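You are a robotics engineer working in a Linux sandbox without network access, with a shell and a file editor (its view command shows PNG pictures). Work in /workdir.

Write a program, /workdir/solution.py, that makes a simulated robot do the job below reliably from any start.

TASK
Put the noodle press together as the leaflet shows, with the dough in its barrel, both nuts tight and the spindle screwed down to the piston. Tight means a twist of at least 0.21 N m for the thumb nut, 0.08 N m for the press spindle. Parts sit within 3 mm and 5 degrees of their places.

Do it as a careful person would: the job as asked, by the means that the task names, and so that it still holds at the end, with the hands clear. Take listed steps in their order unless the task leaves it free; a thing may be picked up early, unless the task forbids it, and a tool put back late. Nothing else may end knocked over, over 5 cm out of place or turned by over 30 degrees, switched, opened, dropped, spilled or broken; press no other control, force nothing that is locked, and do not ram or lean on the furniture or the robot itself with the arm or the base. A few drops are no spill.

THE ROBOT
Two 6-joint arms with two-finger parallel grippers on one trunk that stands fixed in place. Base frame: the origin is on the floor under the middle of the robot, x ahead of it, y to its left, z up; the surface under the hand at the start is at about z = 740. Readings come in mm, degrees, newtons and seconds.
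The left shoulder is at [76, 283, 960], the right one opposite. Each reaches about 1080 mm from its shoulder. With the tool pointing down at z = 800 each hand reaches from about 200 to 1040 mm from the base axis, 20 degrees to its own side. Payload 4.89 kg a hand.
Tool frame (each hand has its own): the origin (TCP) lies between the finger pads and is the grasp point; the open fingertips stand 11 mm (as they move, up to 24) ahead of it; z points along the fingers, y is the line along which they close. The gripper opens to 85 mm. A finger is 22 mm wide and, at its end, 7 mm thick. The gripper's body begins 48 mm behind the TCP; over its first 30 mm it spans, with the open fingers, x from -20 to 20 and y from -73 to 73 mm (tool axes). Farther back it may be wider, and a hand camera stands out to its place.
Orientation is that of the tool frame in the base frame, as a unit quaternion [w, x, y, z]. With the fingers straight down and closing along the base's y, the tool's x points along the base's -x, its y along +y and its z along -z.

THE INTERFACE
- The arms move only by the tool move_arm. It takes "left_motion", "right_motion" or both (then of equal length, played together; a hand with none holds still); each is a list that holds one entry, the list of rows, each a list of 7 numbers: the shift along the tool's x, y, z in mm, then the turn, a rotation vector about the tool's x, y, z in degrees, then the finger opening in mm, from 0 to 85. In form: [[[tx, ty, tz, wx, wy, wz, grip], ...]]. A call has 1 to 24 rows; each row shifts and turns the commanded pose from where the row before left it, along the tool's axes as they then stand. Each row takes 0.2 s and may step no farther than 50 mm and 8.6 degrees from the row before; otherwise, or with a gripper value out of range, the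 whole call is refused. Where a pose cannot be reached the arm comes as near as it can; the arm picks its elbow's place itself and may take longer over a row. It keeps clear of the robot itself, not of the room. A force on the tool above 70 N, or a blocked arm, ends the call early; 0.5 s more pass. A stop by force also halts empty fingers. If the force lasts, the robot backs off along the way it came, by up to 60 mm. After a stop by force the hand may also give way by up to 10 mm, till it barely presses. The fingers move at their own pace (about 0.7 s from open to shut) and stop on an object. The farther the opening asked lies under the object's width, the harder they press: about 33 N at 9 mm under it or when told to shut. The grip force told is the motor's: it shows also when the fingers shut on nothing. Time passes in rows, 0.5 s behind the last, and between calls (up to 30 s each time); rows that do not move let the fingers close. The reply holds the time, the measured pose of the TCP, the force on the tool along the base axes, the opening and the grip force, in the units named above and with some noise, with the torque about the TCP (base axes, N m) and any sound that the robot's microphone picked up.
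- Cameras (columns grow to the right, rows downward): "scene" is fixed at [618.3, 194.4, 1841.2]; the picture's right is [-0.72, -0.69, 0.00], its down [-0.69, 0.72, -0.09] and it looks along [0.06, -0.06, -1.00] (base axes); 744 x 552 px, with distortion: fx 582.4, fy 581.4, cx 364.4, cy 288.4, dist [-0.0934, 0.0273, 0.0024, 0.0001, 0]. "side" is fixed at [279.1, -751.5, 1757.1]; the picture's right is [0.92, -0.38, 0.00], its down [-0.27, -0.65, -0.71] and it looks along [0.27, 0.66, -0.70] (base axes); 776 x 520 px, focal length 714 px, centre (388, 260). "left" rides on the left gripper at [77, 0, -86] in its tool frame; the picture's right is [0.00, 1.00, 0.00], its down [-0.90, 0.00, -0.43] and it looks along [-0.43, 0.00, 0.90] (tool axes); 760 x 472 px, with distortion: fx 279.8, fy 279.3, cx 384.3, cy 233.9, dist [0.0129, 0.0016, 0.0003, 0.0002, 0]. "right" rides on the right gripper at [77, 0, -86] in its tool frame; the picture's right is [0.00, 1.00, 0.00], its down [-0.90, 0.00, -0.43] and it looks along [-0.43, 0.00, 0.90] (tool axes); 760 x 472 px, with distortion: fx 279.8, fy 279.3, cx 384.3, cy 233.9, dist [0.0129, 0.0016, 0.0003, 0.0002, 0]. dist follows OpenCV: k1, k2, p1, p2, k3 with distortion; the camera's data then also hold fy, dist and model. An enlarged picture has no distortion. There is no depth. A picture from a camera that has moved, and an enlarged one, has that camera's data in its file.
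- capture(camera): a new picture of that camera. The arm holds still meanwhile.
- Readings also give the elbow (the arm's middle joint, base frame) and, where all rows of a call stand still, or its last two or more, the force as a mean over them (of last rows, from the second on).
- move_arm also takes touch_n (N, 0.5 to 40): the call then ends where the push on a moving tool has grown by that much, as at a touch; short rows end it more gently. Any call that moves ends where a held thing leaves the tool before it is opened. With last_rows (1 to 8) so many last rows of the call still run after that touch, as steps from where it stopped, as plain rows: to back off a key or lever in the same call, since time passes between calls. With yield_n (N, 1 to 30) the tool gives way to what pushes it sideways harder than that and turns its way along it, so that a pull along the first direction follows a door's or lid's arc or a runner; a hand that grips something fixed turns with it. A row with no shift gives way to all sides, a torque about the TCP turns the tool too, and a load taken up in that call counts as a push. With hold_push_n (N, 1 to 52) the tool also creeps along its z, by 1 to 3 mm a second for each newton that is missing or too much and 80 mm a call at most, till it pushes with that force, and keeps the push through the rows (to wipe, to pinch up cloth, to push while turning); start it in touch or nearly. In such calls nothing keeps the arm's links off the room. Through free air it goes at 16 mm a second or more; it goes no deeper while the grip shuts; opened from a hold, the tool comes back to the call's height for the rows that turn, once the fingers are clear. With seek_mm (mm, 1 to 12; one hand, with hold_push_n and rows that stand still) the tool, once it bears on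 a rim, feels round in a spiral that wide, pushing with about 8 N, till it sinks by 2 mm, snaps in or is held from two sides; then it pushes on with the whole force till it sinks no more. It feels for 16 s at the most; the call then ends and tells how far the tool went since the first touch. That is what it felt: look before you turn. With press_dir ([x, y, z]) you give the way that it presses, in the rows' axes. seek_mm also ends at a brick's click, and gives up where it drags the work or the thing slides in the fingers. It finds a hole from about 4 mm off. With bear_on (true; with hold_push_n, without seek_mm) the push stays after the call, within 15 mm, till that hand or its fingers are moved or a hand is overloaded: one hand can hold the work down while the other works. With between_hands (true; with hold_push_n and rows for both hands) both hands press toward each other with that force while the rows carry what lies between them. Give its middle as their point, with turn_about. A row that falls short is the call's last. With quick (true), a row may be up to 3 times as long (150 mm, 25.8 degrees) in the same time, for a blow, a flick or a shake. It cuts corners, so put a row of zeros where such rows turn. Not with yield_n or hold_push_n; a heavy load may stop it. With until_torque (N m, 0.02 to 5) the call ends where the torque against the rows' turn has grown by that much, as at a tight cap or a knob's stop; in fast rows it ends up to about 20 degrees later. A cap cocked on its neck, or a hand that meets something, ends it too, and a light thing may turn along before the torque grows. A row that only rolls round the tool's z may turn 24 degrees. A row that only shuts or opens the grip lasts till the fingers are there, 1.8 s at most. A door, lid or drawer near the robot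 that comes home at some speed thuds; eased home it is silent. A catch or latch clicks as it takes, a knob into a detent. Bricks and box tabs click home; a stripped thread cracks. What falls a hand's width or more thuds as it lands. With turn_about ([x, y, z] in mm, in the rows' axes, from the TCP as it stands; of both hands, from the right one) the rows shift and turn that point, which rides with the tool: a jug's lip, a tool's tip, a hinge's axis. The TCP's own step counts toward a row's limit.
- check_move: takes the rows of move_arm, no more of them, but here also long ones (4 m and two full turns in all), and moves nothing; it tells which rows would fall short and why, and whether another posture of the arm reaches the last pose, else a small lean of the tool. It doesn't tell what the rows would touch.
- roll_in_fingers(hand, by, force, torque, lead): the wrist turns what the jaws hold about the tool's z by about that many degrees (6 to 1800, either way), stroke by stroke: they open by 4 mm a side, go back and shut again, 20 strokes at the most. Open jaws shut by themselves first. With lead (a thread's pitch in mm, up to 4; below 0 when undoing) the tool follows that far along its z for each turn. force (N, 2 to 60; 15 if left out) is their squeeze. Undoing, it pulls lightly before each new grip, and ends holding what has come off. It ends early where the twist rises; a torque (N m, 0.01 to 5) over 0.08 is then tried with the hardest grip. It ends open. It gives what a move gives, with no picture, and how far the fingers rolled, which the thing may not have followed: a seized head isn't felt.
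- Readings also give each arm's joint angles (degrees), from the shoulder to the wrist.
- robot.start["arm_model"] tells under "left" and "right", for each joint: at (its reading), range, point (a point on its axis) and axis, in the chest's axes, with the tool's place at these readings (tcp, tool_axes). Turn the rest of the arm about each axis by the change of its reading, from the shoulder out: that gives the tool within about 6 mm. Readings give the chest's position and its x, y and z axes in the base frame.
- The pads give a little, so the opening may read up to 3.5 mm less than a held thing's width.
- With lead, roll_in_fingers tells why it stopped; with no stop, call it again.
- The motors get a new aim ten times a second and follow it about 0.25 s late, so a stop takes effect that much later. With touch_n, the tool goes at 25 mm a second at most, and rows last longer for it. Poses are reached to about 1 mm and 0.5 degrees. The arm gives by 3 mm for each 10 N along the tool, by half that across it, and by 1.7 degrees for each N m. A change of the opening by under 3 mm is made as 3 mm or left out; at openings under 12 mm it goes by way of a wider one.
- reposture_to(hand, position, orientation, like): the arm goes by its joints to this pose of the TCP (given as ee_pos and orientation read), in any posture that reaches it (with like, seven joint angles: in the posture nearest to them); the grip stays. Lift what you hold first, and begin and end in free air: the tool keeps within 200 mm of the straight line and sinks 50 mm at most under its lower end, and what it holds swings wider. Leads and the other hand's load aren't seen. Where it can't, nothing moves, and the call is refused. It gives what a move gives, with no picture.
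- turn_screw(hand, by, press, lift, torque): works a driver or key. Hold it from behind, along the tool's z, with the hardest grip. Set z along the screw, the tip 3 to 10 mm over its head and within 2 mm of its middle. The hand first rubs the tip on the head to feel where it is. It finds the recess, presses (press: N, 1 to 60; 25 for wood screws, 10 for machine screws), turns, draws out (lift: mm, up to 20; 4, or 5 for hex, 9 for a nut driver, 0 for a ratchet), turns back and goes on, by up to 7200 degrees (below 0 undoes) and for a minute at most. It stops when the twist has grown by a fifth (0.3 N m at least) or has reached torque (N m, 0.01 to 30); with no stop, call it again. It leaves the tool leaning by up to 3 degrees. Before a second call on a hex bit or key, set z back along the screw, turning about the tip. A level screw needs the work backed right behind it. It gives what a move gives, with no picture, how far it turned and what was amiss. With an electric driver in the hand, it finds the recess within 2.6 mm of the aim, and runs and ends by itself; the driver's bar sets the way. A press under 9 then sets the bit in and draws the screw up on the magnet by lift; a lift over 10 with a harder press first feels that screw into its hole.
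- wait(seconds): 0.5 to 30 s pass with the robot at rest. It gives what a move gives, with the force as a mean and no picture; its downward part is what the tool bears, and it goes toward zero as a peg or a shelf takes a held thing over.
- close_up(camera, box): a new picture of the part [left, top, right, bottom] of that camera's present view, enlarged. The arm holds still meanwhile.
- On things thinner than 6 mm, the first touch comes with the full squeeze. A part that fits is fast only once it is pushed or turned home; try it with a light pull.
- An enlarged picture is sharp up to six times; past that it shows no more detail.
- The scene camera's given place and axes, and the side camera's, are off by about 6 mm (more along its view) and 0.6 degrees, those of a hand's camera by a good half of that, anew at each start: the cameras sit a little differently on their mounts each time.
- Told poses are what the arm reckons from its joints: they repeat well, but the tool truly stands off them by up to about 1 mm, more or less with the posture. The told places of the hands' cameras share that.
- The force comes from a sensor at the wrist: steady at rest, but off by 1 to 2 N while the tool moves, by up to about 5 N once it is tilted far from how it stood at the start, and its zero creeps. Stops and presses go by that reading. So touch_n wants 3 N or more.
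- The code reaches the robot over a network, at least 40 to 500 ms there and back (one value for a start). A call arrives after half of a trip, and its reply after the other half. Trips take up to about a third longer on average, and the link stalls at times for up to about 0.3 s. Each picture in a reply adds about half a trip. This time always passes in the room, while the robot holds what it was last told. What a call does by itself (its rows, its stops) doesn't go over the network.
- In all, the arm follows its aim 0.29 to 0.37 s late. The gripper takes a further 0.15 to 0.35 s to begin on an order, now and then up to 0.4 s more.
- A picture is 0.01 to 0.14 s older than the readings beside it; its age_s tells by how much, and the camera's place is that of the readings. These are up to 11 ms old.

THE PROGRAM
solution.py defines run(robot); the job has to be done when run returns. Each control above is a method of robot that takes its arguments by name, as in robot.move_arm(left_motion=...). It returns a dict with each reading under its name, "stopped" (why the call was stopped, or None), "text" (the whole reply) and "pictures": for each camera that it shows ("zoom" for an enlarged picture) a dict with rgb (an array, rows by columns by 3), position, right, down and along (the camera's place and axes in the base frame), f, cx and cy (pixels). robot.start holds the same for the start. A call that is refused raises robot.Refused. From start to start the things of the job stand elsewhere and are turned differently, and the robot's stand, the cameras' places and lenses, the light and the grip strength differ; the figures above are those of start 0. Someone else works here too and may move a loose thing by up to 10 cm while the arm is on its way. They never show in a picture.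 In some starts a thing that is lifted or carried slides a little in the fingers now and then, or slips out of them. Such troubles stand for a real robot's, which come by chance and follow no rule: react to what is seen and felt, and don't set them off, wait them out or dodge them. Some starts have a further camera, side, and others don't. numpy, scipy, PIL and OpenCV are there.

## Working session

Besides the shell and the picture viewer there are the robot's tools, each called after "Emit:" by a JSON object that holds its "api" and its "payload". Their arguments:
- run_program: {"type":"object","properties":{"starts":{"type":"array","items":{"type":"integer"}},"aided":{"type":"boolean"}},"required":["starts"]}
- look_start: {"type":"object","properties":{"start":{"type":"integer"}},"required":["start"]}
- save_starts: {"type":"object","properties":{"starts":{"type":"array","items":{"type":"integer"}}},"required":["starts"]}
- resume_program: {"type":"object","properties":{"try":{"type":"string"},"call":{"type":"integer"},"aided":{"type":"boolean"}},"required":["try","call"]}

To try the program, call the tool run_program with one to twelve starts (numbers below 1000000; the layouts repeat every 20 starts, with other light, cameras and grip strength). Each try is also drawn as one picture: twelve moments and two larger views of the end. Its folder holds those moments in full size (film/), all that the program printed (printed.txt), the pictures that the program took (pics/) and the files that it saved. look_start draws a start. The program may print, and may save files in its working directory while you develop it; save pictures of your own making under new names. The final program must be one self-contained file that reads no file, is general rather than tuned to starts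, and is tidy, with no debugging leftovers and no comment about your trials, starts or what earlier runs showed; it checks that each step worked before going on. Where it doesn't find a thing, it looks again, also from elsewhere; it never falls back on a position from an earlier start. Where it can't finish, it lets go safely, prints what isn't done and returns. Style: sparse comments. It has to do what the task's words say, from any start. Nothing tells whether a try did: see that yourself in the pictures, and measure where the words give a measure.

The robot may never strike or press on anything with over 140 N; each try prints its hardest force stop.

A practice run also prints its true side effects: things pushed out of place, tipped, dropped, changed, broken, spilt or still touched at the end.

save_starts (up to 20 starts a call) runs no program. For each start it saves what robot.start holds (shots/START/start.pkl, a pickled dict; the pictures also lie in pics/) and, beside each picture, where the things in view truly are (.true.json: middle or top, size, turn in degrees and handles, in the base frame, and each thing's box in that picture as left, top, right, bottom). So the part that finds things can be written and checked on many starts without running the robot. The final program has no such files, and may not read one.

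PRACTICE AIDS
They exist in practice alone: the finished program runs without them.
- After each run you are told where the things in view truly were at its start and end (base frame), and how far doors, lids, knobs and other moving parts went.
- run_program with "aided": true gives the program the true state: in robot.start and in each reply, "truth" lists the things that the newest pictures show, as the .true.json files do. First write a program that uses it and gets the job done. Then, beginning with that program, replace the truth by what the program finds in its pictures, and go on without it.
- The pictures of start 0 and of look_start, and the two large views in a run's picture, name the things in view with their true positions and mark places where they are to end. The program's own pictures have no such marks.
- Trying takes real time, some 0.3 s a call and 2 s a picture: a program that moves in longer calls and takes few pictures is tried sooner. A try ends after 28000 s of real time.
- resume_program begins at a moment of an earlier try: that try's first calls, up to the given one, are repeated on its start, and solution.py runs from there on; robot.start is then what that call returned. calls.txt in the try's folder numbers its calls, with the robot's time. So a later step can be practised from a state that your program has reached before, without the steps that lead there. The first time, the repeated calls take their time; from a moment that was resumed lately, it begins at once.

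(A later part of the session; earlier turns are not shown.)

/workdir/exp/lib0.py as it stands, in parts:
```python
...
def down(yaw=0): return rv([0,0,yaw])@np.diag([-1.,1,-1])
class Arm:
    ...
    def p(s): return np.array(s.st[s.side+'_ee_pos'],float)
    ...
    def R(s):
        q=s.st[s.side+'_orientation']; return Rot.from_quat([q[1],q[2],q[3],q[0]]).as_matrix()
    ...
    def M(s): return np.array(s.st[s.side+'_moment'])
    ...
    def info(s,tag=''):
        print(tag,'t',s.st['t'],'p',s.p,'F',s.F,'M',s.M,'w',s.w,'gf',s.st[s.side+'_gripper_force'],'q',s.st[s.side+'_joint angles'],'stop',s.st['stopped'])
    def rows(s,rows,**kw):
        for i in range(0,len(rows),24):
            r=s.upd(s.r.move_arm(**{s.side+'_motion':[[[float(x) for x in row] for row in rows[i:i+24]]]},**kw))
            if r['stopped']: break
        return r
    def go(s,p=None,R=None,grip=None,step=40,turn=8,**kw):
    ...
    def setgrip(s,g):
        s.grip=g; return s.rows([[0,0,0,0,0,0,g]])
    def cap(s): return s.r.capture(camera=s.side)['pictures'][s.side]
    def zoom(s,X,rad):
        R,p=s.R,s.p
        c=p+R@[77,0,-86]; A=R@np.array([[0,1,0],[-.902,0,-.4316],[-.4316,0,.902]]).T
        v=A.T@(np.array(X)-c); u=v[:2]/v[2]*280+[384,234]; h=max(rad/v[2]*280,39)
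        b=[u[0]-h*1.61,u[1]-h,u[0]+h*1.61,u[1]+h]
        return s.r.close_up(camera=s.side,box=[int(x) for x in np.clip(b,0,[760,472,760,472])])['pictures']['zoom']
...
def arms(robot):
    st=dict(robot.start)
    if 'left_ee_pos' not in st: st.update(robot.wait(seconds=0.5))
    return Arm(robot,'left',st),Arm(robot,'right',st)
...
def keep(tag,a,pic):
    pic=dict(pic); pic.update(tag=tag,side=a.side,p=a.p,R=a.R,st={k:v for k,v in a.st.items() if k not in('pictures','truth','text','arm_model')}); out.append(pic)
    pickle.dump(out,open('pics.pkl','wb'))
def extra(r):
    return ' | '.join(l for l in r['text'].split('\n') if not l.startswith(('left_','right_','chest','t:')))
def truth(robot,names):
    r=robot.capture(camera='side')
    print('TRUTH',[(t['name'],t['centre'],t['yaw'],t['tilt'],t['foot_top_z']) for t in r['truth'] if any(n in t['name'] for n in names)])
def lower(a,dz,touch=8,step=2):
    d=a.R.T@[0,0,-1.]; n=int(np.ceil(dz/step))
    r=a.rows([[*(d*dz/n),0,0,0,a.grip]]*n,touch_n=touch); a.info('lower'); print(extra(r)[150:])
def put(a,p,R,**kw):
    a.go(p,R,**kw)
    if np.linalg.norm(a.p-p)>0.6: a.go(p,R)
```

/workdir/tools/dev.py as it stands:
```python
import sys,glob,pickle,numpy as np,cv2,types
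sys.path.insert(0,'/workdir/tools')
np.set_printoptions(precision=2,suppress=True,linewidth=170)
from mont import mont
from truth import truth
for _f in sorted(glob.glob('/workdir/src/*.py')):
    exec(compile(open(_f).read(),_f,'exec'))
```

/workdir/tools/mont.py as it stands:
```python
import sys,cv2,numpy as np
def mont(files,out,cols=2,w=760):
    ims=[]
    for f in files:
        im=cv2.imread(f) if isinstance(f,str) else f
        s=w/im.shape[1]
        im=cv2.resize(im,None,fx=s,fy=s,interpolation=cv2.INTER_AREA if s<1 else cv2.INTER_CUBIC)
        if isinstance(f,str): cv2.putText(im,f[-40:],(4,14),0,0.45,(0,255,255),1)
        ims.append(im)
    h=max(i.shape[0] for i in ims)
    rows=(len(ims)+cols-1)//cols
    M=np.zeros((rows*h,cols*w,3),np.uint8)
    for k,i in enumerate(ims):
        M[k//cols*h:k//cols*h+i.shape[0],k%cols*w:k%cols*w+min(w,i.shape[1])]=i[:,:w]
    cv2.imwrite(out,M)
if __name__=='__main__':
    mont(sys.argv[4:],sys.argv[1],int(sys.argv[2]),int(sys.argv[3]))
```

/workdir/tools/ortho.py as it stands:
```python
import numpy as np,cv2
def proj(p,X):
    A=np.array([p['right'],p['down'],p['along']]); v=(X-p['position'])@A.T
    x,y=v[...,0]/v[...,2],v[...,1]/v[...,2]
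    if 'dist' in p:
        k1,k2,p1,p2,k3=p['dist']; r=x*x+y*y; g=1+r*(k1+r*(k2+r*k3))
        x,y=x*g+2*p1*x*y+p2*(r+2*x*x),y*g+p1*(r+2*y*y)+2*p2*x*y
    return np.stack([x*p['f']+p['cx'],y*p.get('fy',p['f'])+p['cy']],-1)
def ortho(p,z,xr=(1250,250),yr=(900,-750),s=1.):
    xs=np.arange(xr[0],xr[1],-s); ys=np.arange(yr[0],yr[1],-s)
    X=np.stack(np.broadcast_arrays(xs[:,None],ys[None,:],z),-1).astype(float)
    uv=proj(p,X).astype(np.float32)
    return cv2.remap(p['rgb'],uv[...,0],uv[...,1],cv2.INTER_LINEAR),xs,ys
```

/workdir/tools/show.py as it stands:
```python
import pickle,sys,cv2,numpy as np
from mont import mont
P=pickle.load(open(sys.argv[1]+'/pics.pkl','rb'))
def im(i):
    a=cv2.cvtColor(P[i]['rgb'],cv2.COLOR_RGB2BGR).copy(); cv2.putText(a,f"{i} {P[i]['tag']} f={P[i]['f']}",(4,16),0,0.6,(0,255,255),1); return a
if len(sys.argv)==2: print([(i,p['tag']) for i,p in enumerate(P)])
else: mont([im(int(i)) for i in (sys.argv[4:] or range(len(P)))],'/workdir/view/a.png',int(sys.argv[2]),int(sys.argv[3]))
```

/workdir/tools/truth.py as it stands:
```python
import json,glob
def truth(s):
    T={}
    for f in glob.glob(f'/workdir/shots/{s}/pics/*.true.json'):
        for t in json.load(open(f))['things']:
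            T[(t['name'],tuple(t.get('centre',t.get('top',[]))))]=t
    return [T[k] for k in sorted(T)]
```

View /workdir/start0/pics/000_scene.png

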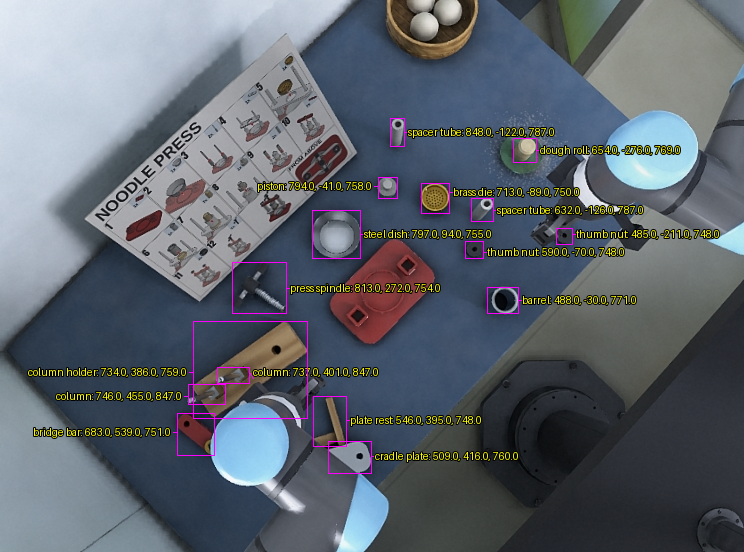

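```bash
cd /workdir && cat exp/lib0.py - > solution.py <<'EOF'
def run(robot):
    a,Rr=arms(robot)
    Z=lambda g:[0,0,0,0,0,0,g]
    a.info('start'); off=a.p-[750,273,789.5]; R=a.R
    a.go(a.p+[0,0,220],R); put(a,off+[610,60,985],R); truth(robot,['spindle','bar'])
    put(a,off+[610,60,952],R); truth(robot,['spindle','bar'])
    keep('spindle over boss',a,a.zoom([610,60,965],50))
    lower(a,30,5,2); truth(robot,['spindle','bar'])
    keep('spindle in boss',a,a.zoom([610,60,965],50))
    a.setgrip(30); a.rows([Z(30)]*4); truth(robot,['spindle'])
    a.go(a.p-R[:,2]*70,R); truth(robot,['spindle'])
    keep('spindle let',a,a.zoom([610,60,990],70))
    a.go([560,60,1120],R); a.go([610,60,1120],down(-20),50)
    r=robot.capture(camera='side'); t=[t for t in r['truth'] if 'spindle' in t['name']][0]; print(t)
    keep('spindle top',a,a.zoom([610,60,1010],70))
    if t['tilt']>8: return
    top=t['foot_top_z'][1]
    a.rows([[0,0,0,0,0,-22.5,50]]*4); a.info()
    put(a,[610,60,top+8],a.R,step=15); a.setgrip(0); a.info('shut')
    keep('spindle hub',a,a.cap())
    for k in range(12):
        r=a.rows([[0,0,.25,0,0,22.5,0]]*8,until_torque=0.08); a.info('turn')
        truth(robot,['spindle','piston'])
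        if r['stopped']: print(extra(r)); break
        r=robot.capture(camera='side'); t=[t for t in r['truth'] if 'spindle' in t['name']][0]
        a.rows([Z(44),[0,0,-16,0,0,0,44],Z(44)]+[[0,0,0,0,0,-22.5,44]]*8+[Z(44),[0,0,16+a.p[2]-t['foot_top_z'][1]-8,0,0,0,44],Z(44),Z(0)]); a.info('back')
    a.setgrip(40); a.setgrip(0); a.info('regrip')
    for k in range(12):
        a.rows([[0,0,0,0,0,1.5,0]]*2+[Z(0)]*3); a.info('tight'); print(extra(a.st))
        if a.M[2]>.22: break
    a.setgrip(44); truth(robot,['spindle','piston','dough','bar'])
EOF
```

```text
(no output)
```

Emit:
{"api": "resume_program", "payload": {"try": "010_start18", "call": 266, "aided": true}}

```text
start 18: the program ran to its end; ended at 614 s after 63 calls; force stops 0; side effects: none; picture: runs/011_start18/film.png
truly, at the start (base frame, mm): steel dish middle [447.0, 65.0, 755.0], turned -9.0 degrees; column middle [721.0, 401.0, 847.0], turned -78.0 degrees; spacer tube middle [629.0, -185.0, 787.0], turned -78.0 degrees; column middle [732.0, 347.0, 847.0], turned -78.0 degrees; spacer tube middle [662.0, -258.0, 787.0], turned -85.0 degrees; cradle plate middle [489.0, 318.0, 760.0], turned -103.0 degrees; bridge bar middle [579.0, 297.0, 767.0], turned -103.0 degrees; brass die middle [739.0, 118.0, 750.0], turned -6.0 degrees; barrel middle [736.0, 14.0, 771.0], turned 68.0 degrees; dough roll middle [488.0, -229.0, 769.0], turned -97.0 degrees; piston middle [428.0, -24.0, 758.0], turned 5.0 degrees; thumb nut middle [576.0, -290.0, 748.0], turned 176.0 degrees; thumb nut middle [425.0, -388.0, 748.0], turned -35.0 degrees; press spindle middle [721.0, 476.0, 754.0], turned -172.0 degrees; plate rest middle [531.0, 309.0, 748.0], turned -103.0 degrees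; saucer middle [488.0, -229.0, 746.0], turned -97.0 degrees
truly, at the end (base frame, mm): steel dish middle [609.0, 59.0, 769.0], turned -8.0 degrees; column middle [610.0, 126.0, 853.0], turned -90.0 degrees; spacer tube middle [610.0, 126.0, 875.0], turned -77.0 degrees; column middle [610.0, -6.0, 853.0], turned -92.0 degrees; spacer tube middle [611.0, -6.0, 875.0], turned -85.0 degrees; cradle plate middle [610.0, 60.0, 824.0], turned -90.0 degrees; bridge bar middle [610.0, 60.0, 933.0], turned -90.0 degrees; brass die middle [609.0, 60.0, 830.0], turned -6.0 degrees; barrel middle [609.0, 60.0, 863.0], turned 69.0 degrees; piston middle [610.0, 60.0, 900.0], turned 6.0 degrees; thumb nut middle [610.0, -6.0, 942.0], turned -11.0 degrees; thumb nut middle [425.0, -388.0, 748.0], turned -35.0 degrees; press spindle middle [610.0, 60.0, 965.0], turned 168.0 degrees; press foot middle [610.0, 60.0, 759.0], turned -90.0 degrees; leaflet middle [929.0, 60.0, 873.0], turned -90.0 degrees; saucer middle [488.0, -229.0, 746.0], turned -97.0 degrees
900.0], 5.0, 0, [882.0, 918.0]), ('press spindle', [610.0, 60.0, 969.0], 167.0, 0, [922.0, 1015.0])]
back t 587.6 p [ 610.    59.8 1023.4] F [0.  0.2 1. ] M [0.03 0.02 0.02] w 27.5 gf 31.9 q [21.4, 22.3, 0.0, 80.6, 103.0, 89.9, 91.4] stop None
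turn t 590.6 p [ 610.    60.4 1021.7] F [-0.3  3.8  0.1] M [-0.12  0.01  0.02] w 27.5 gf 31.1 q [21.4, 22.5, 0.0, 80.6, 102.9, 90.0, -88.7] stop None
TRUTH [('piston', [610.0, 59.0, 900.0], 5.0, 0, [882.0, 918.0]), ('press spindle', [610.0, 60.0, 967.0], -13.0, 0, [920.0, 1013.0])]
back t 596.9 p [ 609.8   59.8 1021.1] F [-0.4  0.3  0.4] M [-0.02 -0.01  0.02] w 27.5 gf 32.1 q [21.5, 22.3, 0.0, 81.0, 103.4, 90.0, 91.4] stop None
turn t 600.0 p [ 610.6   60.9 1019.2] F [-0.7  1.7  0.3] M [-0.06  0.04 -0.12] w 27.5 gf 31.7 q [21.3, 22.6, 0.0, 80.8, 103.1, 89.8, -79.9] stop stopped in row 8 (left hand): the torque grew by the amount asked; the commanded pose is now the measured one
TRUTH [('piston', [610.0, 60.0, 900.0], 6.0, 0, [882.0, 918.0]), ('press spindle', [610.0, 60.0, 965.0], 178.0, 0, [919.0, 1011.0])]
left joints allow a turn about the tool's z of: [90.0, -250.0] | stopped in row 8 (left hand): the torque grew by the amount asked; the commanded pose is now the measured one
regrip t 603.6 p [ 610.4   60.9 1019.3] F [ 0.   0.3 -0.3] M [-0.02  0.03  0.03] w 27.5 gf 31.9 q [21.3, 22.5, 0.0, 80.8, 103.1, 89.9, -78.8] stop None
tight t 605.5 p [ 610.3   60.9 1019.3] F [-0.3  0.6  0.2] M [-0.11  0.    0.14] w 27.5 gf 31.9 q [21.3, 22.5, 0.0, 80.9, 103.1, 89.9, -81.4] stop None
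left joints allow a turn about the tool's z of: [90.0, -250.0]
tight t 607.5 p [ 610.2   60.9 1019.2] F [-0.6  0.4  0.8] M [-0.09 -0.05  0.13] w 27.5 gf 32.1 q [21.3, 22.5, 0.0, 80.9, 103.2, 89.9, -84.6] stop None
left joints allow a turn about the tool's z of: [90.0, -260.0]
tight t 609.5 p [ 610.1   60.9 1019.2] F [-0.4  0.1 -0.1] M [-0.04 -0.03  0.15] w 27.5 gf 32.1 q [21.3, 22.5, 0.0, 80.9, 103.2, 89.9, -87.3] stop None
left joints allow a turn about the tool's z of: [80.0, -260.0]
tight t 611.4 p [ 610.1   61.  1019.2] F [0.2 0.8 0.2] M [-0.1   0.    0.26] w 27.5 gf 31.1 q [21.3, 22.4, 0.0, 81.0, 103.3, 89.9, -90.4] stop None
left joints allow a turn about the tool's z of: [80.0, -260.0]
TRUTH [('bridge bar', [610.0, 60.0, 933.0], -90.0, 0, [922.0, 944.0]), ('barrel', [609.0, 60.0, 863.0], 69.0, 0, [832.0, 894.0]), ('piston', [610.0, 60.0, 900.0], 6.0, 0, [882.0, 918.0]), ('press spindle', [610.0, 60.0, 965.0], 168.0, 0, [918.0, 1011.0])]
```

```bash
cd /workdir && head -40 runs/011_start18/printed.txt | cut -c1-330; cd tools && python3 show.py ../runs/011_start18 3 660
```

```text
start t 503.0 p [735.1 275.9 844.3] F [-1.3  0.5 -5.4] M [-0.14 -0.52 -0.09] w 13.6 gf 32.0 q [-3.8, 42.5, 0.0, 118.5, 215.0, 76.9, -9.1] stop None
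TRUTH [('bridge bar', [610.0, 60.0, 933.0], -90.0, 0, [922.0, 944.0]), ('barrel', [609.0, 60.0, 863.0], 69.0, 0, [832.0, 894.0]), ('press spindle', [611.0, 59.0, 1032.0], 168.0, 0, [986.0, 1078.0])]
TRUTH [('bridge bar', [610.0, 60.0, 933.0], -90.0, 0, [922.0, 944.0]), ('barrel', [609.0, 60.0, 863.0], 69.0, 0, [832.0, 894.0]), ('press spindle', [611.0, 59.0, 999.0], 168.0, 1, [952.0, 1045.0])]
lower t 515.8 p [595.5  63.7 989. ] F [-1.2  3.7 -2.1] M [-0.11 -0.51 -0.1 ] w 13.6 gf 32.2 q [26.0, 20.4, 0.0, 122.2, 196.7, 101.4, 8.2] stop stopped in row 12 (left hand): the force on the tool changed by as much as was asked; the commanded pose now lies on the row's line, as far along as the tool got
; the commanded pose now lies on the row's line, as far along as the tool got
TRUTH [('bridge bar', [610.0, 60.0, 933.0], -90.0, 0, [922.0, 944.0]), ('barrel', [609.0, 60.0, 863.0], 69.0, 0, [832.0, 894.0]), ('press spindle', [611.0, 60.0, 981.0], 168.0, 0, [934.0, 1027.0])]
TRUTH [('press spindle', [610.0, 60.0, 981.0], 168.0, 0, [934.0, 1027.0])]
TRUTH [('press spindle', [610.0, 60.0, 981.0], 168.0, 0, [934.0, 1027.0])]
{'name': 'press spindle', 'centre': [610.0, 60.0, 981.0], 'size': [28.0, 115.0, 92.0], 'yaw': 168.0, 'tilt': 0, 'foot_top_z': [934.0, 1027.0]}
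 t 529.6 p [ 609.7   59.  1120.1] F [-1.1  0.1 -0.2] M [-0.02 -0.16  0.02] w 50.0 gf 0.0 q [21.6, 20.8, 0.0, 68.5, 89.5, 90.2, 91.8] stop None
shut t 534.2 p [ 609.8   60.  1035.3] F [ 0.3 -0.1 -0.4] M [0.05 0.09 0.03] w 27.5 gf 31.6 q [21.5, 21.9, 0.0, 79.6, 101.7, 90.0, 91.5] stop None
turn t 537.2 p [ 609.6   60.8 1033.1] F [-0.8  3.5  0.5] M [-0.02  0.12  0.01] w 27.5 gf 31.9 q [21.4, 22.2, 0.0, 79.3, 101.1, 90.0, -89.0] stop None
TRUTH [('piston', [610.0, 60.0, 900.0], 5.0, 0, [882.0, 918.0]), ('press spindle', [610.0, 60.0, 979.0], -13.0, 0, [932.0, 1025.0])]
back t 543.5 p [ 610.2   59.6 1033.1] F [-0.2  0.1  0.4] M [0.04 0.06 0.02] w 27.5 gf 31.8 q [21.5, 22.1, 0.0, 79.6, 101.8, 90.1, 91.5] stop None
turn t 546.1 p [ 610.1   60.7 1031.3] F [-2.   4.3 -0.1] M [-0.09  0.09  0.01] w 27.5 gf 31.7 q [21.4, 22.3, 0.0, 79.4, 101.3, 89.9, -88.9] stop None
TRUTH [('piston', [610.0, 60.0, 900.0], 5.0, 0, [882.0, 918.0]), ('press spindle', [610.0, 60.0, 977.0], 167.0, 0, [930.0, 1023.0])]
back t 552.3 p [ 610.3   59.6 1031.4] F [-0.8  0.9  0. ] M [-0.1  -0.09  0.02] w 27.5 gf 32.0 q [21.5, 22.0, 0.0, 79.8, 102.1, 90.0, 91.5] stop None
turn t 554.9 p [ 610.    60.6 1029.7] F [-0.5  3.7  0.2] M [0.04 0.32 0.03] w 27.5 gf 31.5 q [21.3, 22.3, 0.0, 79.6, 101.6, 89.9, -88.8] stop None
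TRUTH [('piston', [610.0, 60.0, 900.0], 5.0, 0, [882.0, 918.0]), ('press spindle', [610.0, 60.0, 975.0], -13.0, 0, [928.0, 1021.0])]
back t 560.8 p [ 610.    59.8 1028.9] F [-0.3  0.1  0.5] M [0.04 0.   0.02] w 27.5 gf 31.1 q [21.4, 22.1, 0.0, 80.2, 102.4, 89.9, 91.4] stop None
turn t 563.4 p [ 610.4   60.6 1027.2] F [-1.3  3.1  0.4] M [0.12 0.3  0.02] w 27.5 gf 31.2 q [21.4, 22.4, 0.0, 79.9, 102.0, 90.0, -88.6] stop None
TRUTH [('piston', [610.0, 60.0, 900.0], 5.0, 0, [882.0, 918.0]), ('press spindle', [610.0, 60.0, 973.0], 167.0, 0, [926.0, 1019.0])]
back t 569.6 p [ 610.2   60.  1026.9] F [0.3 1.4 1.2] M [-0.16  0.08  0.02] w 27.5 gf 31.3 q [21.5, 22.2, 0.0, 80.3, 102.6, 90.1, 91.2] stop None
turn t 572.1 p [ 610.3   60.5 1025.2] F [-1.4  3.9  0.7] M [-0.01  0.27  0.03] w 27.5 gf 31.9 q [21.4, 22.4, 0.0, 80.1, 102.3, 90.0, -88.9] stop None
TRUTH [('piston', [610.0, 60.0, 900.0], 5.0, 0, [882.0, 918.0]), ('press spindle', [610.0, 60.0, 971.0], -13.0, 0, [924.0, 1017.0])]
back t 579.1 p [ 609.8   59.9 1025.1] F [0.4 0.4 0. ] M [-0.01  0.08  0.02] w 27.5 gf 31.6 q [21.5, 22.2, 0.0, 80.5, 102.9, 90.0, 91.4] stop None
turn t 581.6 p [ 610.3   60.7 1023.4] F [-1.3  3.8  0.7] M [0.03 0.26 0.03] w 27.5 gf 32.2 q [21.4, 22.4, 0.0, 80.4, 102.6, 90.0, -88.9] stop None
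TRUTH [('piston', [610.0, 60.0, 900.0], 5.0, 0, [882.0, 918.0]), ('press spindle', [610.0, 60.0, 969.0], 167.0, 0, [922.0, 1015.0])]
back t 587.6 p [ 610.    59.8 1023.4] F [0.  0.2 1. ] M [0.03 0.02 0.02] w 27.5 gf 31.9 q [21.4, 22.3, 0.0, 80.6, 103.0, 89.9, 91.4] stop None
turn t 590.6 p [ 610.    60.4 1021.7] F [-0.3  3.8  0.1] M [-0.12  0.01  0.02] w 27.5 gf 31.1 q [21.4, 22.5, 0.0, 80.6, 102.9, 90.0, -88.7] stop None
TRUTH [('piston', [610.0, 59.0, 900.0], 5.0, 0, [882.0, 918.0]), ('press spindle', [610.0, 60.0, 967.0], -13.0, 0, [920.0, 1013.0])]
back t 596.9 p [ 609.8   59.8 1021.1] F [-0.4  0.3  0.4] M [-0.02 -0.01  0.02] w 27.5 gf 32.1 q [21.5, 22.3, 0.0, 81.0, 103.4, 90.0, 91.4] stop None
turn t 600.0 p [ 610.6   60.9 1019.2] F [-0.7  1.7  0.3] M [-0.06  0.04 -0.12] w 27.5 gf 31.7 q [21.3, 22.6, 0.0, 80.8, 103.1, 89.8, -79.9] stop stopped in row 8 (left hand): the torque grew by the amount asked; the commanded pose is now the measured one
TRUTH [('piston', [610.0, 60.0, 900.0], 6.0, 0, [882.0, 918.0]), ('press spindle', [610.0, 60.0, 965.0], 178.0, 0, [919.0, 1011.0])]
left joints allow a turn about the tool's z of: [90.0, -250.0] | stopped in row 8 (left hand): the torque grew by the amount asked; the commanded pose is now the measured one
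regrip t 603.6 p [ 610.4   60.9 1019.3] F [ 0.   0.3 -0.3] M [-0.02  0.03  0.03] w 27.5 gf 31.9 q [21.3, 22.5, 0.0, 80.8, 103.1, 89.9, -78.8] stop None
tight t 605.5 p [ 610.3   60.9 1019.3] F [-0.3  0.6  0.2] M [-0.11  0.    0.14] w 27.5 gf 31.9 q [21.3, 22.5, 0.0, 80.9, 103.1, 89.9, -81.4] stop None
left joints allow a turn about the tool's z of: [90.0, -250.0]
tight t 607.5 p [ 610.2   60.9 1019.2] F [-0.6  0.4  0.8] M [-0.09 -0.05  0.13] w 27.5 gf 32.1 q [21.3, 22.5, 0.0, 80.9, 103.2, 89.9, -84.6] stop None
left joints allow a turn about the tool's z of: [90.0, -260.0]
```

View /workdir/view/a.png

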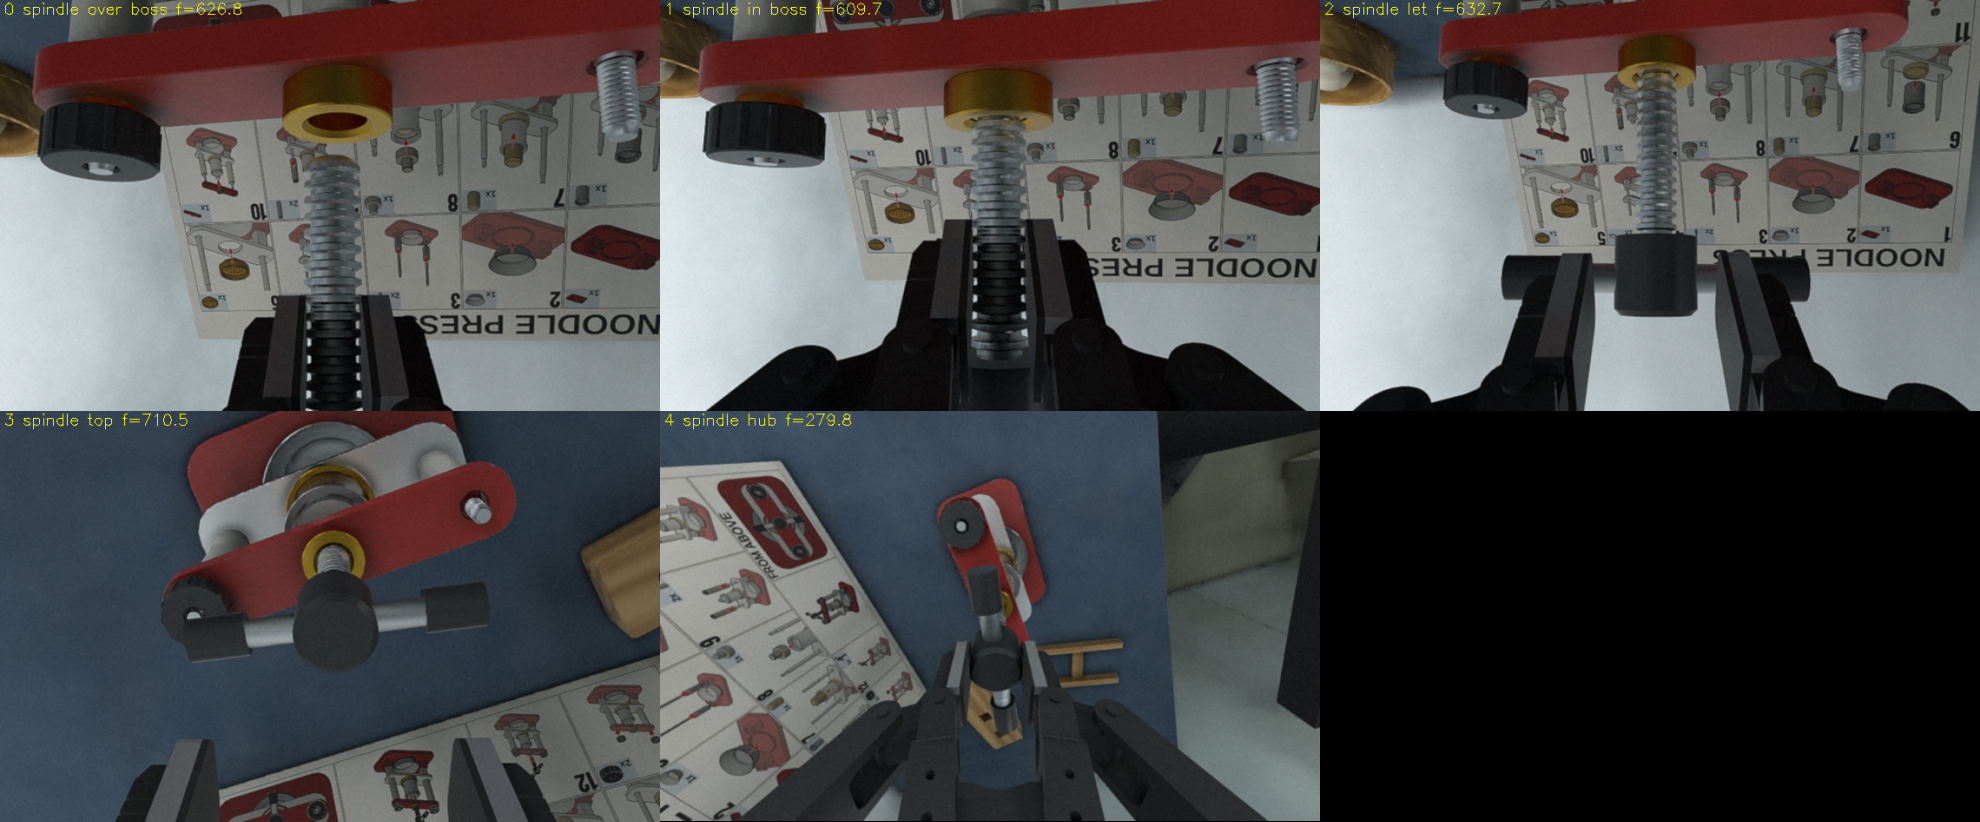

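```bash
cd /workdir
cat > /tmp/a.py <<'EOF'
import sys; sys.path.insert(0,'/workdir/tools')
from dev import *
for s in range(20):
    st=pickle.load(open(f'/workdir/shots/{s}/start.pkl','rb')); p=st['pictures']['scene']
    f=[t for t in truth(s) if t['name']=='press foot'][0]['centre']
    print(s,f[:2],p['position'],np.array(p['along']),round(p['f']),p['rgb'].shape,st['pictures']['left']['rgb'].shape,round(st['pictures']['left']['f']),st['left_ee_pos'],st['right_ee_pos'],st['chest position'])
print(st['arm_model'])
print({t['name'] for s in range(20) for t in truth(s)})
for s in (0,15): print([t for t in truth(s) if t['name'] in('leaflet','saucer','plate rest','column holder') or 'egg' in t['name'] or 'bask' in t['name']])
print(st['text'])
mont([f'/workdir/shots/{s}/pics/000_{c}.png' for s in (15,8) for c in ('scene','side','left')],'/workdir/view/a.png',3,660)
EOF
python3 /tmp/a.py
```

```text
Traceback (most recent call last):
  File "/tmp/a.py", line 5, in <module>
    f=[t for t in truth(s) if t['name']=='press foot'][0]['centre']
      ~~~~~~~~~~~~~~~~~~~~~~~~~~~~~~~~~~~~~~~~~~~~~~~~^^^
IndexError: list index out of range
```

View /workdir/view/a.png

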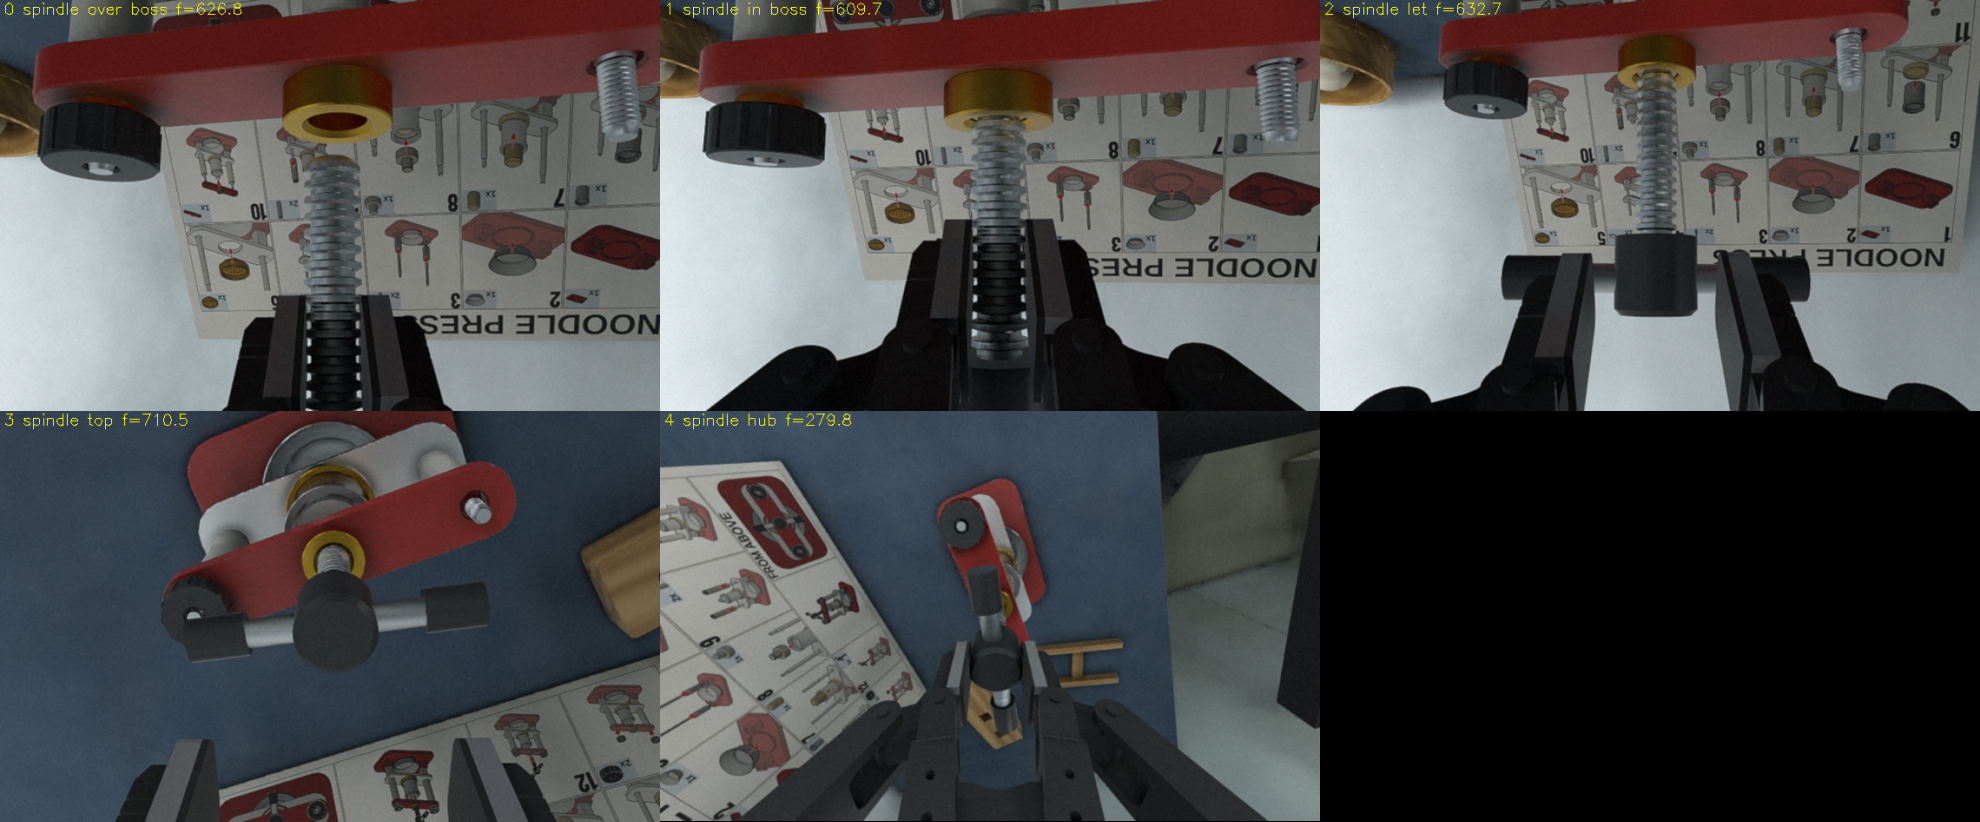

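```bash
cd /workdir && cat >> tools/truth.py <<'EOF'
FOOTS=[(660,110),(660,160),(710,110),(660,160),(560,60),(560,110),(710,60),(660,160),(710,160),(760,10),(760,10),(710,110),(610,160),(560,10),(610,110),(560,-40),(710,10),(610,10),(610,60),(610,110)]
EOF
sed -i 's/from truth import truth/from truth import truth,FOOTS/' tools/dev.py
sed -i "s/    f=\[t for.*/    f=FOOTS[s]/" /tmp/a.py; python3 /tmp/a.py
```

```text
0 (660, 110) [ 618.3  194.4 1841.2] [ 0.06 -0.06 -1.  ] 582 (552, 744, 3) (472, 760, 3) 280 [627.5, 351.3, 987.6] [543.1, -137.6, 1022.8] [-0.1, -0.0, 959.8]
1 (660, 160) [ 373.8   82.2 1849.5] [ 0.22  0.07 -0.97] 522 (552, 744, 3) (472, 760, 3) 280 [514.5, 324.9, 993.5] [673.8, -180.0, 1002.6] [0.1, -0.1, 960.1]
2 (710, 110) [ 247.5  180.4 2132. ] [ 0.31 -0.09 -0.95] 704 (552, 744, 3) (472, 760, 3) 280 [569.5, 314.3, 1000.8] [603.8, -200.7, 1019.6] [0.2, -0.2, 959.9]
3 (660, 160) [ 897.   437.6 2193.7] [-0.2  -0.24 -0.95] 675 (552, 744, 3) (472, 760, 3) 280 [629.2, 362.4, 1026.1] [651.1, -154.2, 1033.0] [0.1, 0.1, 960.0]
4 (560, 60) [ 711.5  234.  1811.2] [-0.25 -0.21 -0.94] 437 (552, 744, 3) (472, 760, 3) 280 [569.4, 173.8, 1026.4] [521.2, -206.6, 1041.2] [-0.2, -0.2, 960.2]
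5 (560, 110) [ 820.6  250.  1778.3] [-0.31 -0.17 -0.93] 514 (552, 744, 3) (472, 760, 3) 280 [503.0, 396.4, 1086.6] [550.5, -106.3, 1044.5] [-0.1, -0.1, 959.8]
6 (710, 60) [ 599.4  205.  1840.6] [ 0.02 -0.12 -0.99] 515 (552, 744, 3) (472, 760, 3) 280 [646.0, 275.5, 993.5] [621.8, -183.0, 1043.4] [0.1, -0.1, 959.9]
7 (660, 160) [ 738.7  130.6 2266.5] [-0.12  0.03 -0.99] 704 (552, 744, 3) (472, 760, 3) 280 [583.1, 354.0, 1002.4] [613.6, -71.9, 1020.9] [-0.0, 0.1, 960.0]
8 (710, 160) [ 496.9  364.2 1825.8] [ 0.2  -0.11 -0.97] 587 (552, 744, 3) (472, 760, 3) 280 [516.4, 345.5, 1017.5] [555.6, -71.8, 1078.9] [0.1, -0.0, 959.8]
9 (760, 10) [ 553.1 -377.2 1801.6] [ 0.12  0.35 -0.93] 471 (552, 744, 3) (472, 760, 3) 280 [579.7, 225.9, 1030.1] [566.7, -302.6, 1007.1] [0.1, -0.1, 960.1]
10 (760, 10) [ 453.2 -180.4 1806.4] [ 0.26  0.15 -0.95] 538 (552, 744, 3) (472, 760, 3) 280 [537.5, 156.1, 1083.3] [528.3, -356.5, 1055.9] [-0.1, -0.1, 960.0]
11 (710, 110) [ 412.7   80.6 1826.1] [ 0.21  0.02 -0.98] 583 (552, 744, 3) (472, 760, 3) 280 [637.5, 376.0, 1081.8] [521.9, -204.2, 1058.9] [0.0, -0.0, 960.1]
12 (610, 160) [ 210.8  273.1 1823.8] [ 0.33 -0.1  -0.94] 674 (552, 744, 3) (472, 760, 3) 280 [689.1, 382.1, 1063.1] [554.6, -83.8, 1039.3] [0.1, 0.1, 960.0]
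13 (560, 10) [ 648.3   13.3 1896.8] [-0.21 -0.04 -0.98] 568 (552, 744, 3) (472, 760, 3) 280 [547.6, 121.1, 1085.9] [480.7, -362.2, 1051.6] [0.0, -0.0, 960.0]
14 (610, 110) [ 615.6  -47.7 1802.7] [-0.01  0.2  -0.98] 369 (552, 744, 3) (472, 760, 3) 280 [537.1, 276.8, 1076.7] [544.1, -133.9, 1022.4] [-0.1, 0.1, 960.1]
15 (560, -40) [ 118.7  -50.1 1749.2] [ 0.33 -0.03 -0.94] 518 (552, 744, 3) (472, 760, 3) 280 [640.9, 88.3, 1005.5] [531.9, -347.4, 1053.0] [0.2, 0.0, 959.9]
16 (710, 10) [ 484.9   78.8 1888.1] [ 0.1  -0.12 -0.99] 525 (552, 744, 3) (472, 760, 3) 280 [628.3, 160.3, 1035.3] [704.2, -344.2, 1020.5] [0.3, 0.1, 960.0]
17 (610, 10) [ 781.9  154.5 1788.6] [-0.26 -0.16 -0.95] 517 (552, 744, 3) (472, 760, 3) 280 [509.3, 235.1, 1041.0] [533.6, -170.5, 1074.6] [0.0, -0.2, 959.9]
18 (610, 60) [ 331.7   57.2 1873.6] [ 0.17 -0.03 -0.98] 591 (552, 744, 3) (472, 760, 3) 280 [554.5, 316.8, 1065.9] [582.1, -219.5, 1080.5] [-0.1, 0.0, 960.1]
19 (610, 110) [ 341.7  186.5 1811.2] [ 0.1  -0.1  -0.99] 455 (552, 744, 3) (472, 760, 3) 280 [517.2, 382.6, 1007.6] [594.8, -114.6, 1019.6] [-0.1, -0.0, 960.0]
{'left': {'at': [-12.3, -3.99, 0.0, 114.01, 110.02, 90.0, -12.29], 'range': [[-170.0, 170.0], [-95.0, 112.0], [0.0, 0.0], [2.0, 164.0], [-66.0, 273.0], [-170.0, 170.0], [-175.0, 175.0]], 'point': [[60.0, 420.0, 0.0], [89.4, 285.2, 0.0], [89.4, 285.2, 0.0], [32.6, 406.9, 424.0], [392.4, 485.3, 289.8], [419.5, 361.3, 289.8], [517.2, 382.6, 189.8]], 'axis': [[0.0, 0.0, -1.0], [-0.2131, 0.977, 0.0], [0.0, 0.0, 0.0], [-0.2131, 0.977, 0.0], [0.2131, -0.977, 0.0], [0.977, 0.2131, 0.0], [0.0, 0.0, 1.0]], 'slides': [False, False, False, False, False, False, False], 'tcp': [517.2, 382.6, 47.7], 'tool_axes': [[-1.0, -0.0002, 0.0], [-0.0002, 1.0, 0.0], [0.0, 0.0, -1.0]]}, 'right': {'at': [17.16, 16.88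, 0.0, 88.72, 105.62, 89.99, 17.19], 'range': [[-170.0, 170.0], [-95.0, 112.0], [0.0, 0.0], [2.0, 164.0], [-66.0, 273.0], [-170.0, 170.0], [-175.0, 175.0]], 'point': [[60.0, -420.0, 0.0], [19.3, -288.1, 0.0], [19.3, -288.1, 0.0], [175.8, -376.9, 406.7], [536.6, -265.5, 301.3], [499.1, -144.1, 301.3], [594.7, -114.6, 201.3]], 'axis': [[0.0, 0.0, 1.0], [-0.2951, 0.9555, 0.0], [0.0, 0.0, 0.0], [-0.2951, 0.9555, 0.0], [0.2951, -0.9555, 0.0], [-0.9555, -0.2951, -0.0004], [0.0003, 0.0002, -1.0]], 'slides': [False, False, False, False, False, False, False], 'tcp': [594.7, -114.6, 59.3], 'tool_axes': [[-1.0, 0.0005, -0.0003], [0.0005, 1.0, 0.0002], [0.0003, 0.0002, -1.0]]}}
{'bridge bar', 'dough roll', 'plate rest', 'press foot', 'barrel', 'press spindle', 'piston', 'steel dish', 'thumb nut', 'saucer', 'spacer tube', 'column holder', 'column', 'brass die', 'cradle plate'}
[{'name': 'column holder', 'centre': [734.0, 386.0, 759.0], 'size': [210.0, 70.0, 38.0], 'yaw': -100.0, 'tilt': 0, 'foot_top_z': [740.0, 778.0], 'box': [326, 213, 503, 296]}, {'name': 'plate rest', 'centre': [546.0, 395.0, 748.0], 'size': [92.0, 150.0, 16.0], 'yaw': -119.0, 'tilt': 0, 'foot_top_z': [740.0, 756.0], 'box': [355, 35, 513, 179]}]
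[{'name': 'column holder', 'centre': [667.0, 259.0, 759.0], 'size': [210.0, 70.0, 38.0], 'yaw': -96.0, 'tilt': 0, 'foot_top_z': [740.0, 778.0], 'box': [431, 153, 632, 231]}]
t: 0.0
left_ee_pos: [517.2, 382.6, 1007.6]
left_orientation: [0.0, 0.0, 1.0, 0.0]
left_wrist_force: [0.0, 0.0, 0.0]
left_moment: [0.0, 0.0, 0.0]
left_grip_width: 85.1
left_gripper_force: 0.1
left_joint angles: [-12.3, -4.0, 0.0, 114.0, 110.0, 90.0, -12.3]
left_elbow: [33.0, 407.0, 1383.9]
right_ee_pos: [594.8, -114.6, 1019.6]
right_orientation: [0.0, 0.0, 1.0, 0.0]
right_wrist_force: [0.0, 0.0, 0.0]
right_moment: [0.0, 0.0, 0.0]
right_grip_width: 85.1
right_gripper_force: 0.0
right_joint angles: [17.2, 16.9, 0.0, 88.7, 105.6, 90.0, 17.2]
right_elbow: [176.0, -376.9, 1367.2]
chest position: [-0.1, -0.0, 960.0]
chest axes: [[1.0, 0.0, 0.0], [0.0, 1.0, 0.0], [0.0, 0.0, 1.0]]
```

View /workdir/view/a.png

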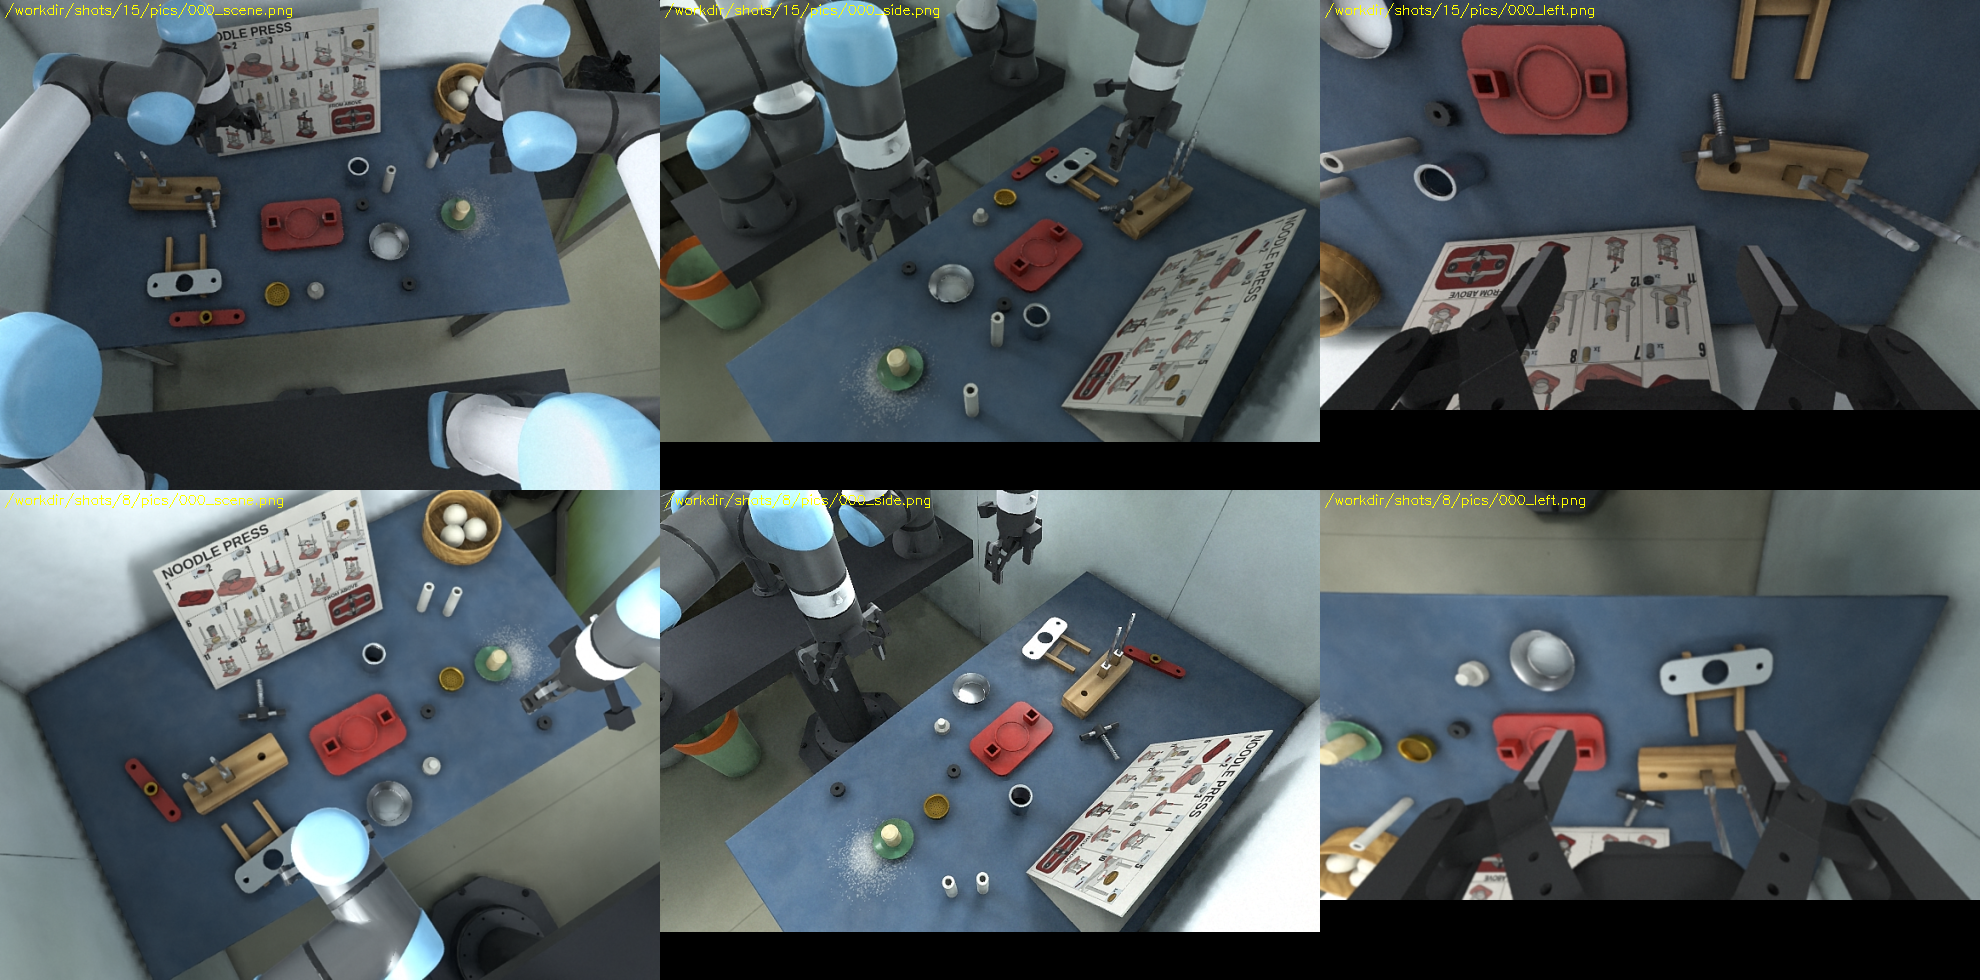

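```bash
cd /workdir && cat > /tmp/a.py <<'EOF'
import sys; sys.path.insert(0,'/workdir/tools')
from dev import *
from ortho import *
def hit(p,u,v,z):
    d=np.array(p['along'])+np.array(p['right'])*(u-p['cx'])/p['f']+np.array(p['down'])*(v-p['cy'])/p['f']; return p['position']+d*(z-p['position'][2])/d[2]
st=pickle.load(open(f'/workdir/shots/8/start.pkl','rb')); p=st['pictures']['left']
print('floor/wall',hit(p,518,0,0)-[710,160,0],hit(p,503,121,0)-[710,160,0],'table corner',hit(p,723,122,740)-[710,160,0])
import collections
D=collections.defaultdict(list)
for s in range(20):
    for t in truth(s): D[t['name']].append(np.array(t['centre'][:2])-FOOTS[s])
for k,v in D.items(): print(k,len(v),np.min(v,0),np.max(v,0))
ims=[]
for s in (15,8,9):
    st=pickle.load(open(f'/workdir/shots/{s}/start.pkl','rb')); fx,fy=FOOTS[s]
    im=cv2.cvtColor(ortho(st['pictures']['scene'],740,(fx+600,fx-400),(fy+800,fy-800),2.)[0],cv2.COLOR_RGB2BGR)
    for k in range(0,800,50): cv2.line(im,(k,0),(k,500),(0,255,255) if k==400 else (0,120,120),1)
    for k in range(0,500,50): cv2.line(im,(0,k),(800,k),(0,255,255) if k==300 else (0,120,120),1)
    ims.append(im)
for k,v in D.items():
    for x,y in v: cv2.putText(ims[2],k.split()[-1][:2],(int(400-y/2)-5,int(300-x/2)+3),0,.3,(0,0,255),1)
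mont(ims,'/workdir/view/a.png',2,900)
EOF
python3 /tmp/a.py
```

```text
floor/wall [-551.52  600.42    0.  ] [-201.34  617.57    0.  ] table corner [-245.88  590.47  740.  ]
barrel 20 [-191. -399.] [141.  95.]
brass die 20 [-210. -466.] [232.  69.]
bridge bar 20 [-207.   43.] [107. 434.]
column 40 [ 42. 247.] [162. 383.]
column holder 8 [ 45. 242.] [119. 305.]
cradle plate 20 [-194.  190.] [-20. 343.]
dough roll 20 [-139. -421.] [   1. -264.]
piston 20 [-222. -323.] [175. 101.]
plate rest 15 [-151.  190.] [ 23. 300.]
press spindle 20 [-147.   24.] [203. 447.]
spacer tube 40 [ -48. -393.] [ 206. -188.]
steel dish 20 [-197. -466.] [137.  28.]
thumb nut 40 [-210. -494.] [ 215. -102.]
saucer 13 [-122. -421.] [   1. -264.]
press foot 4 [0. 0.] [0. 0.]
```

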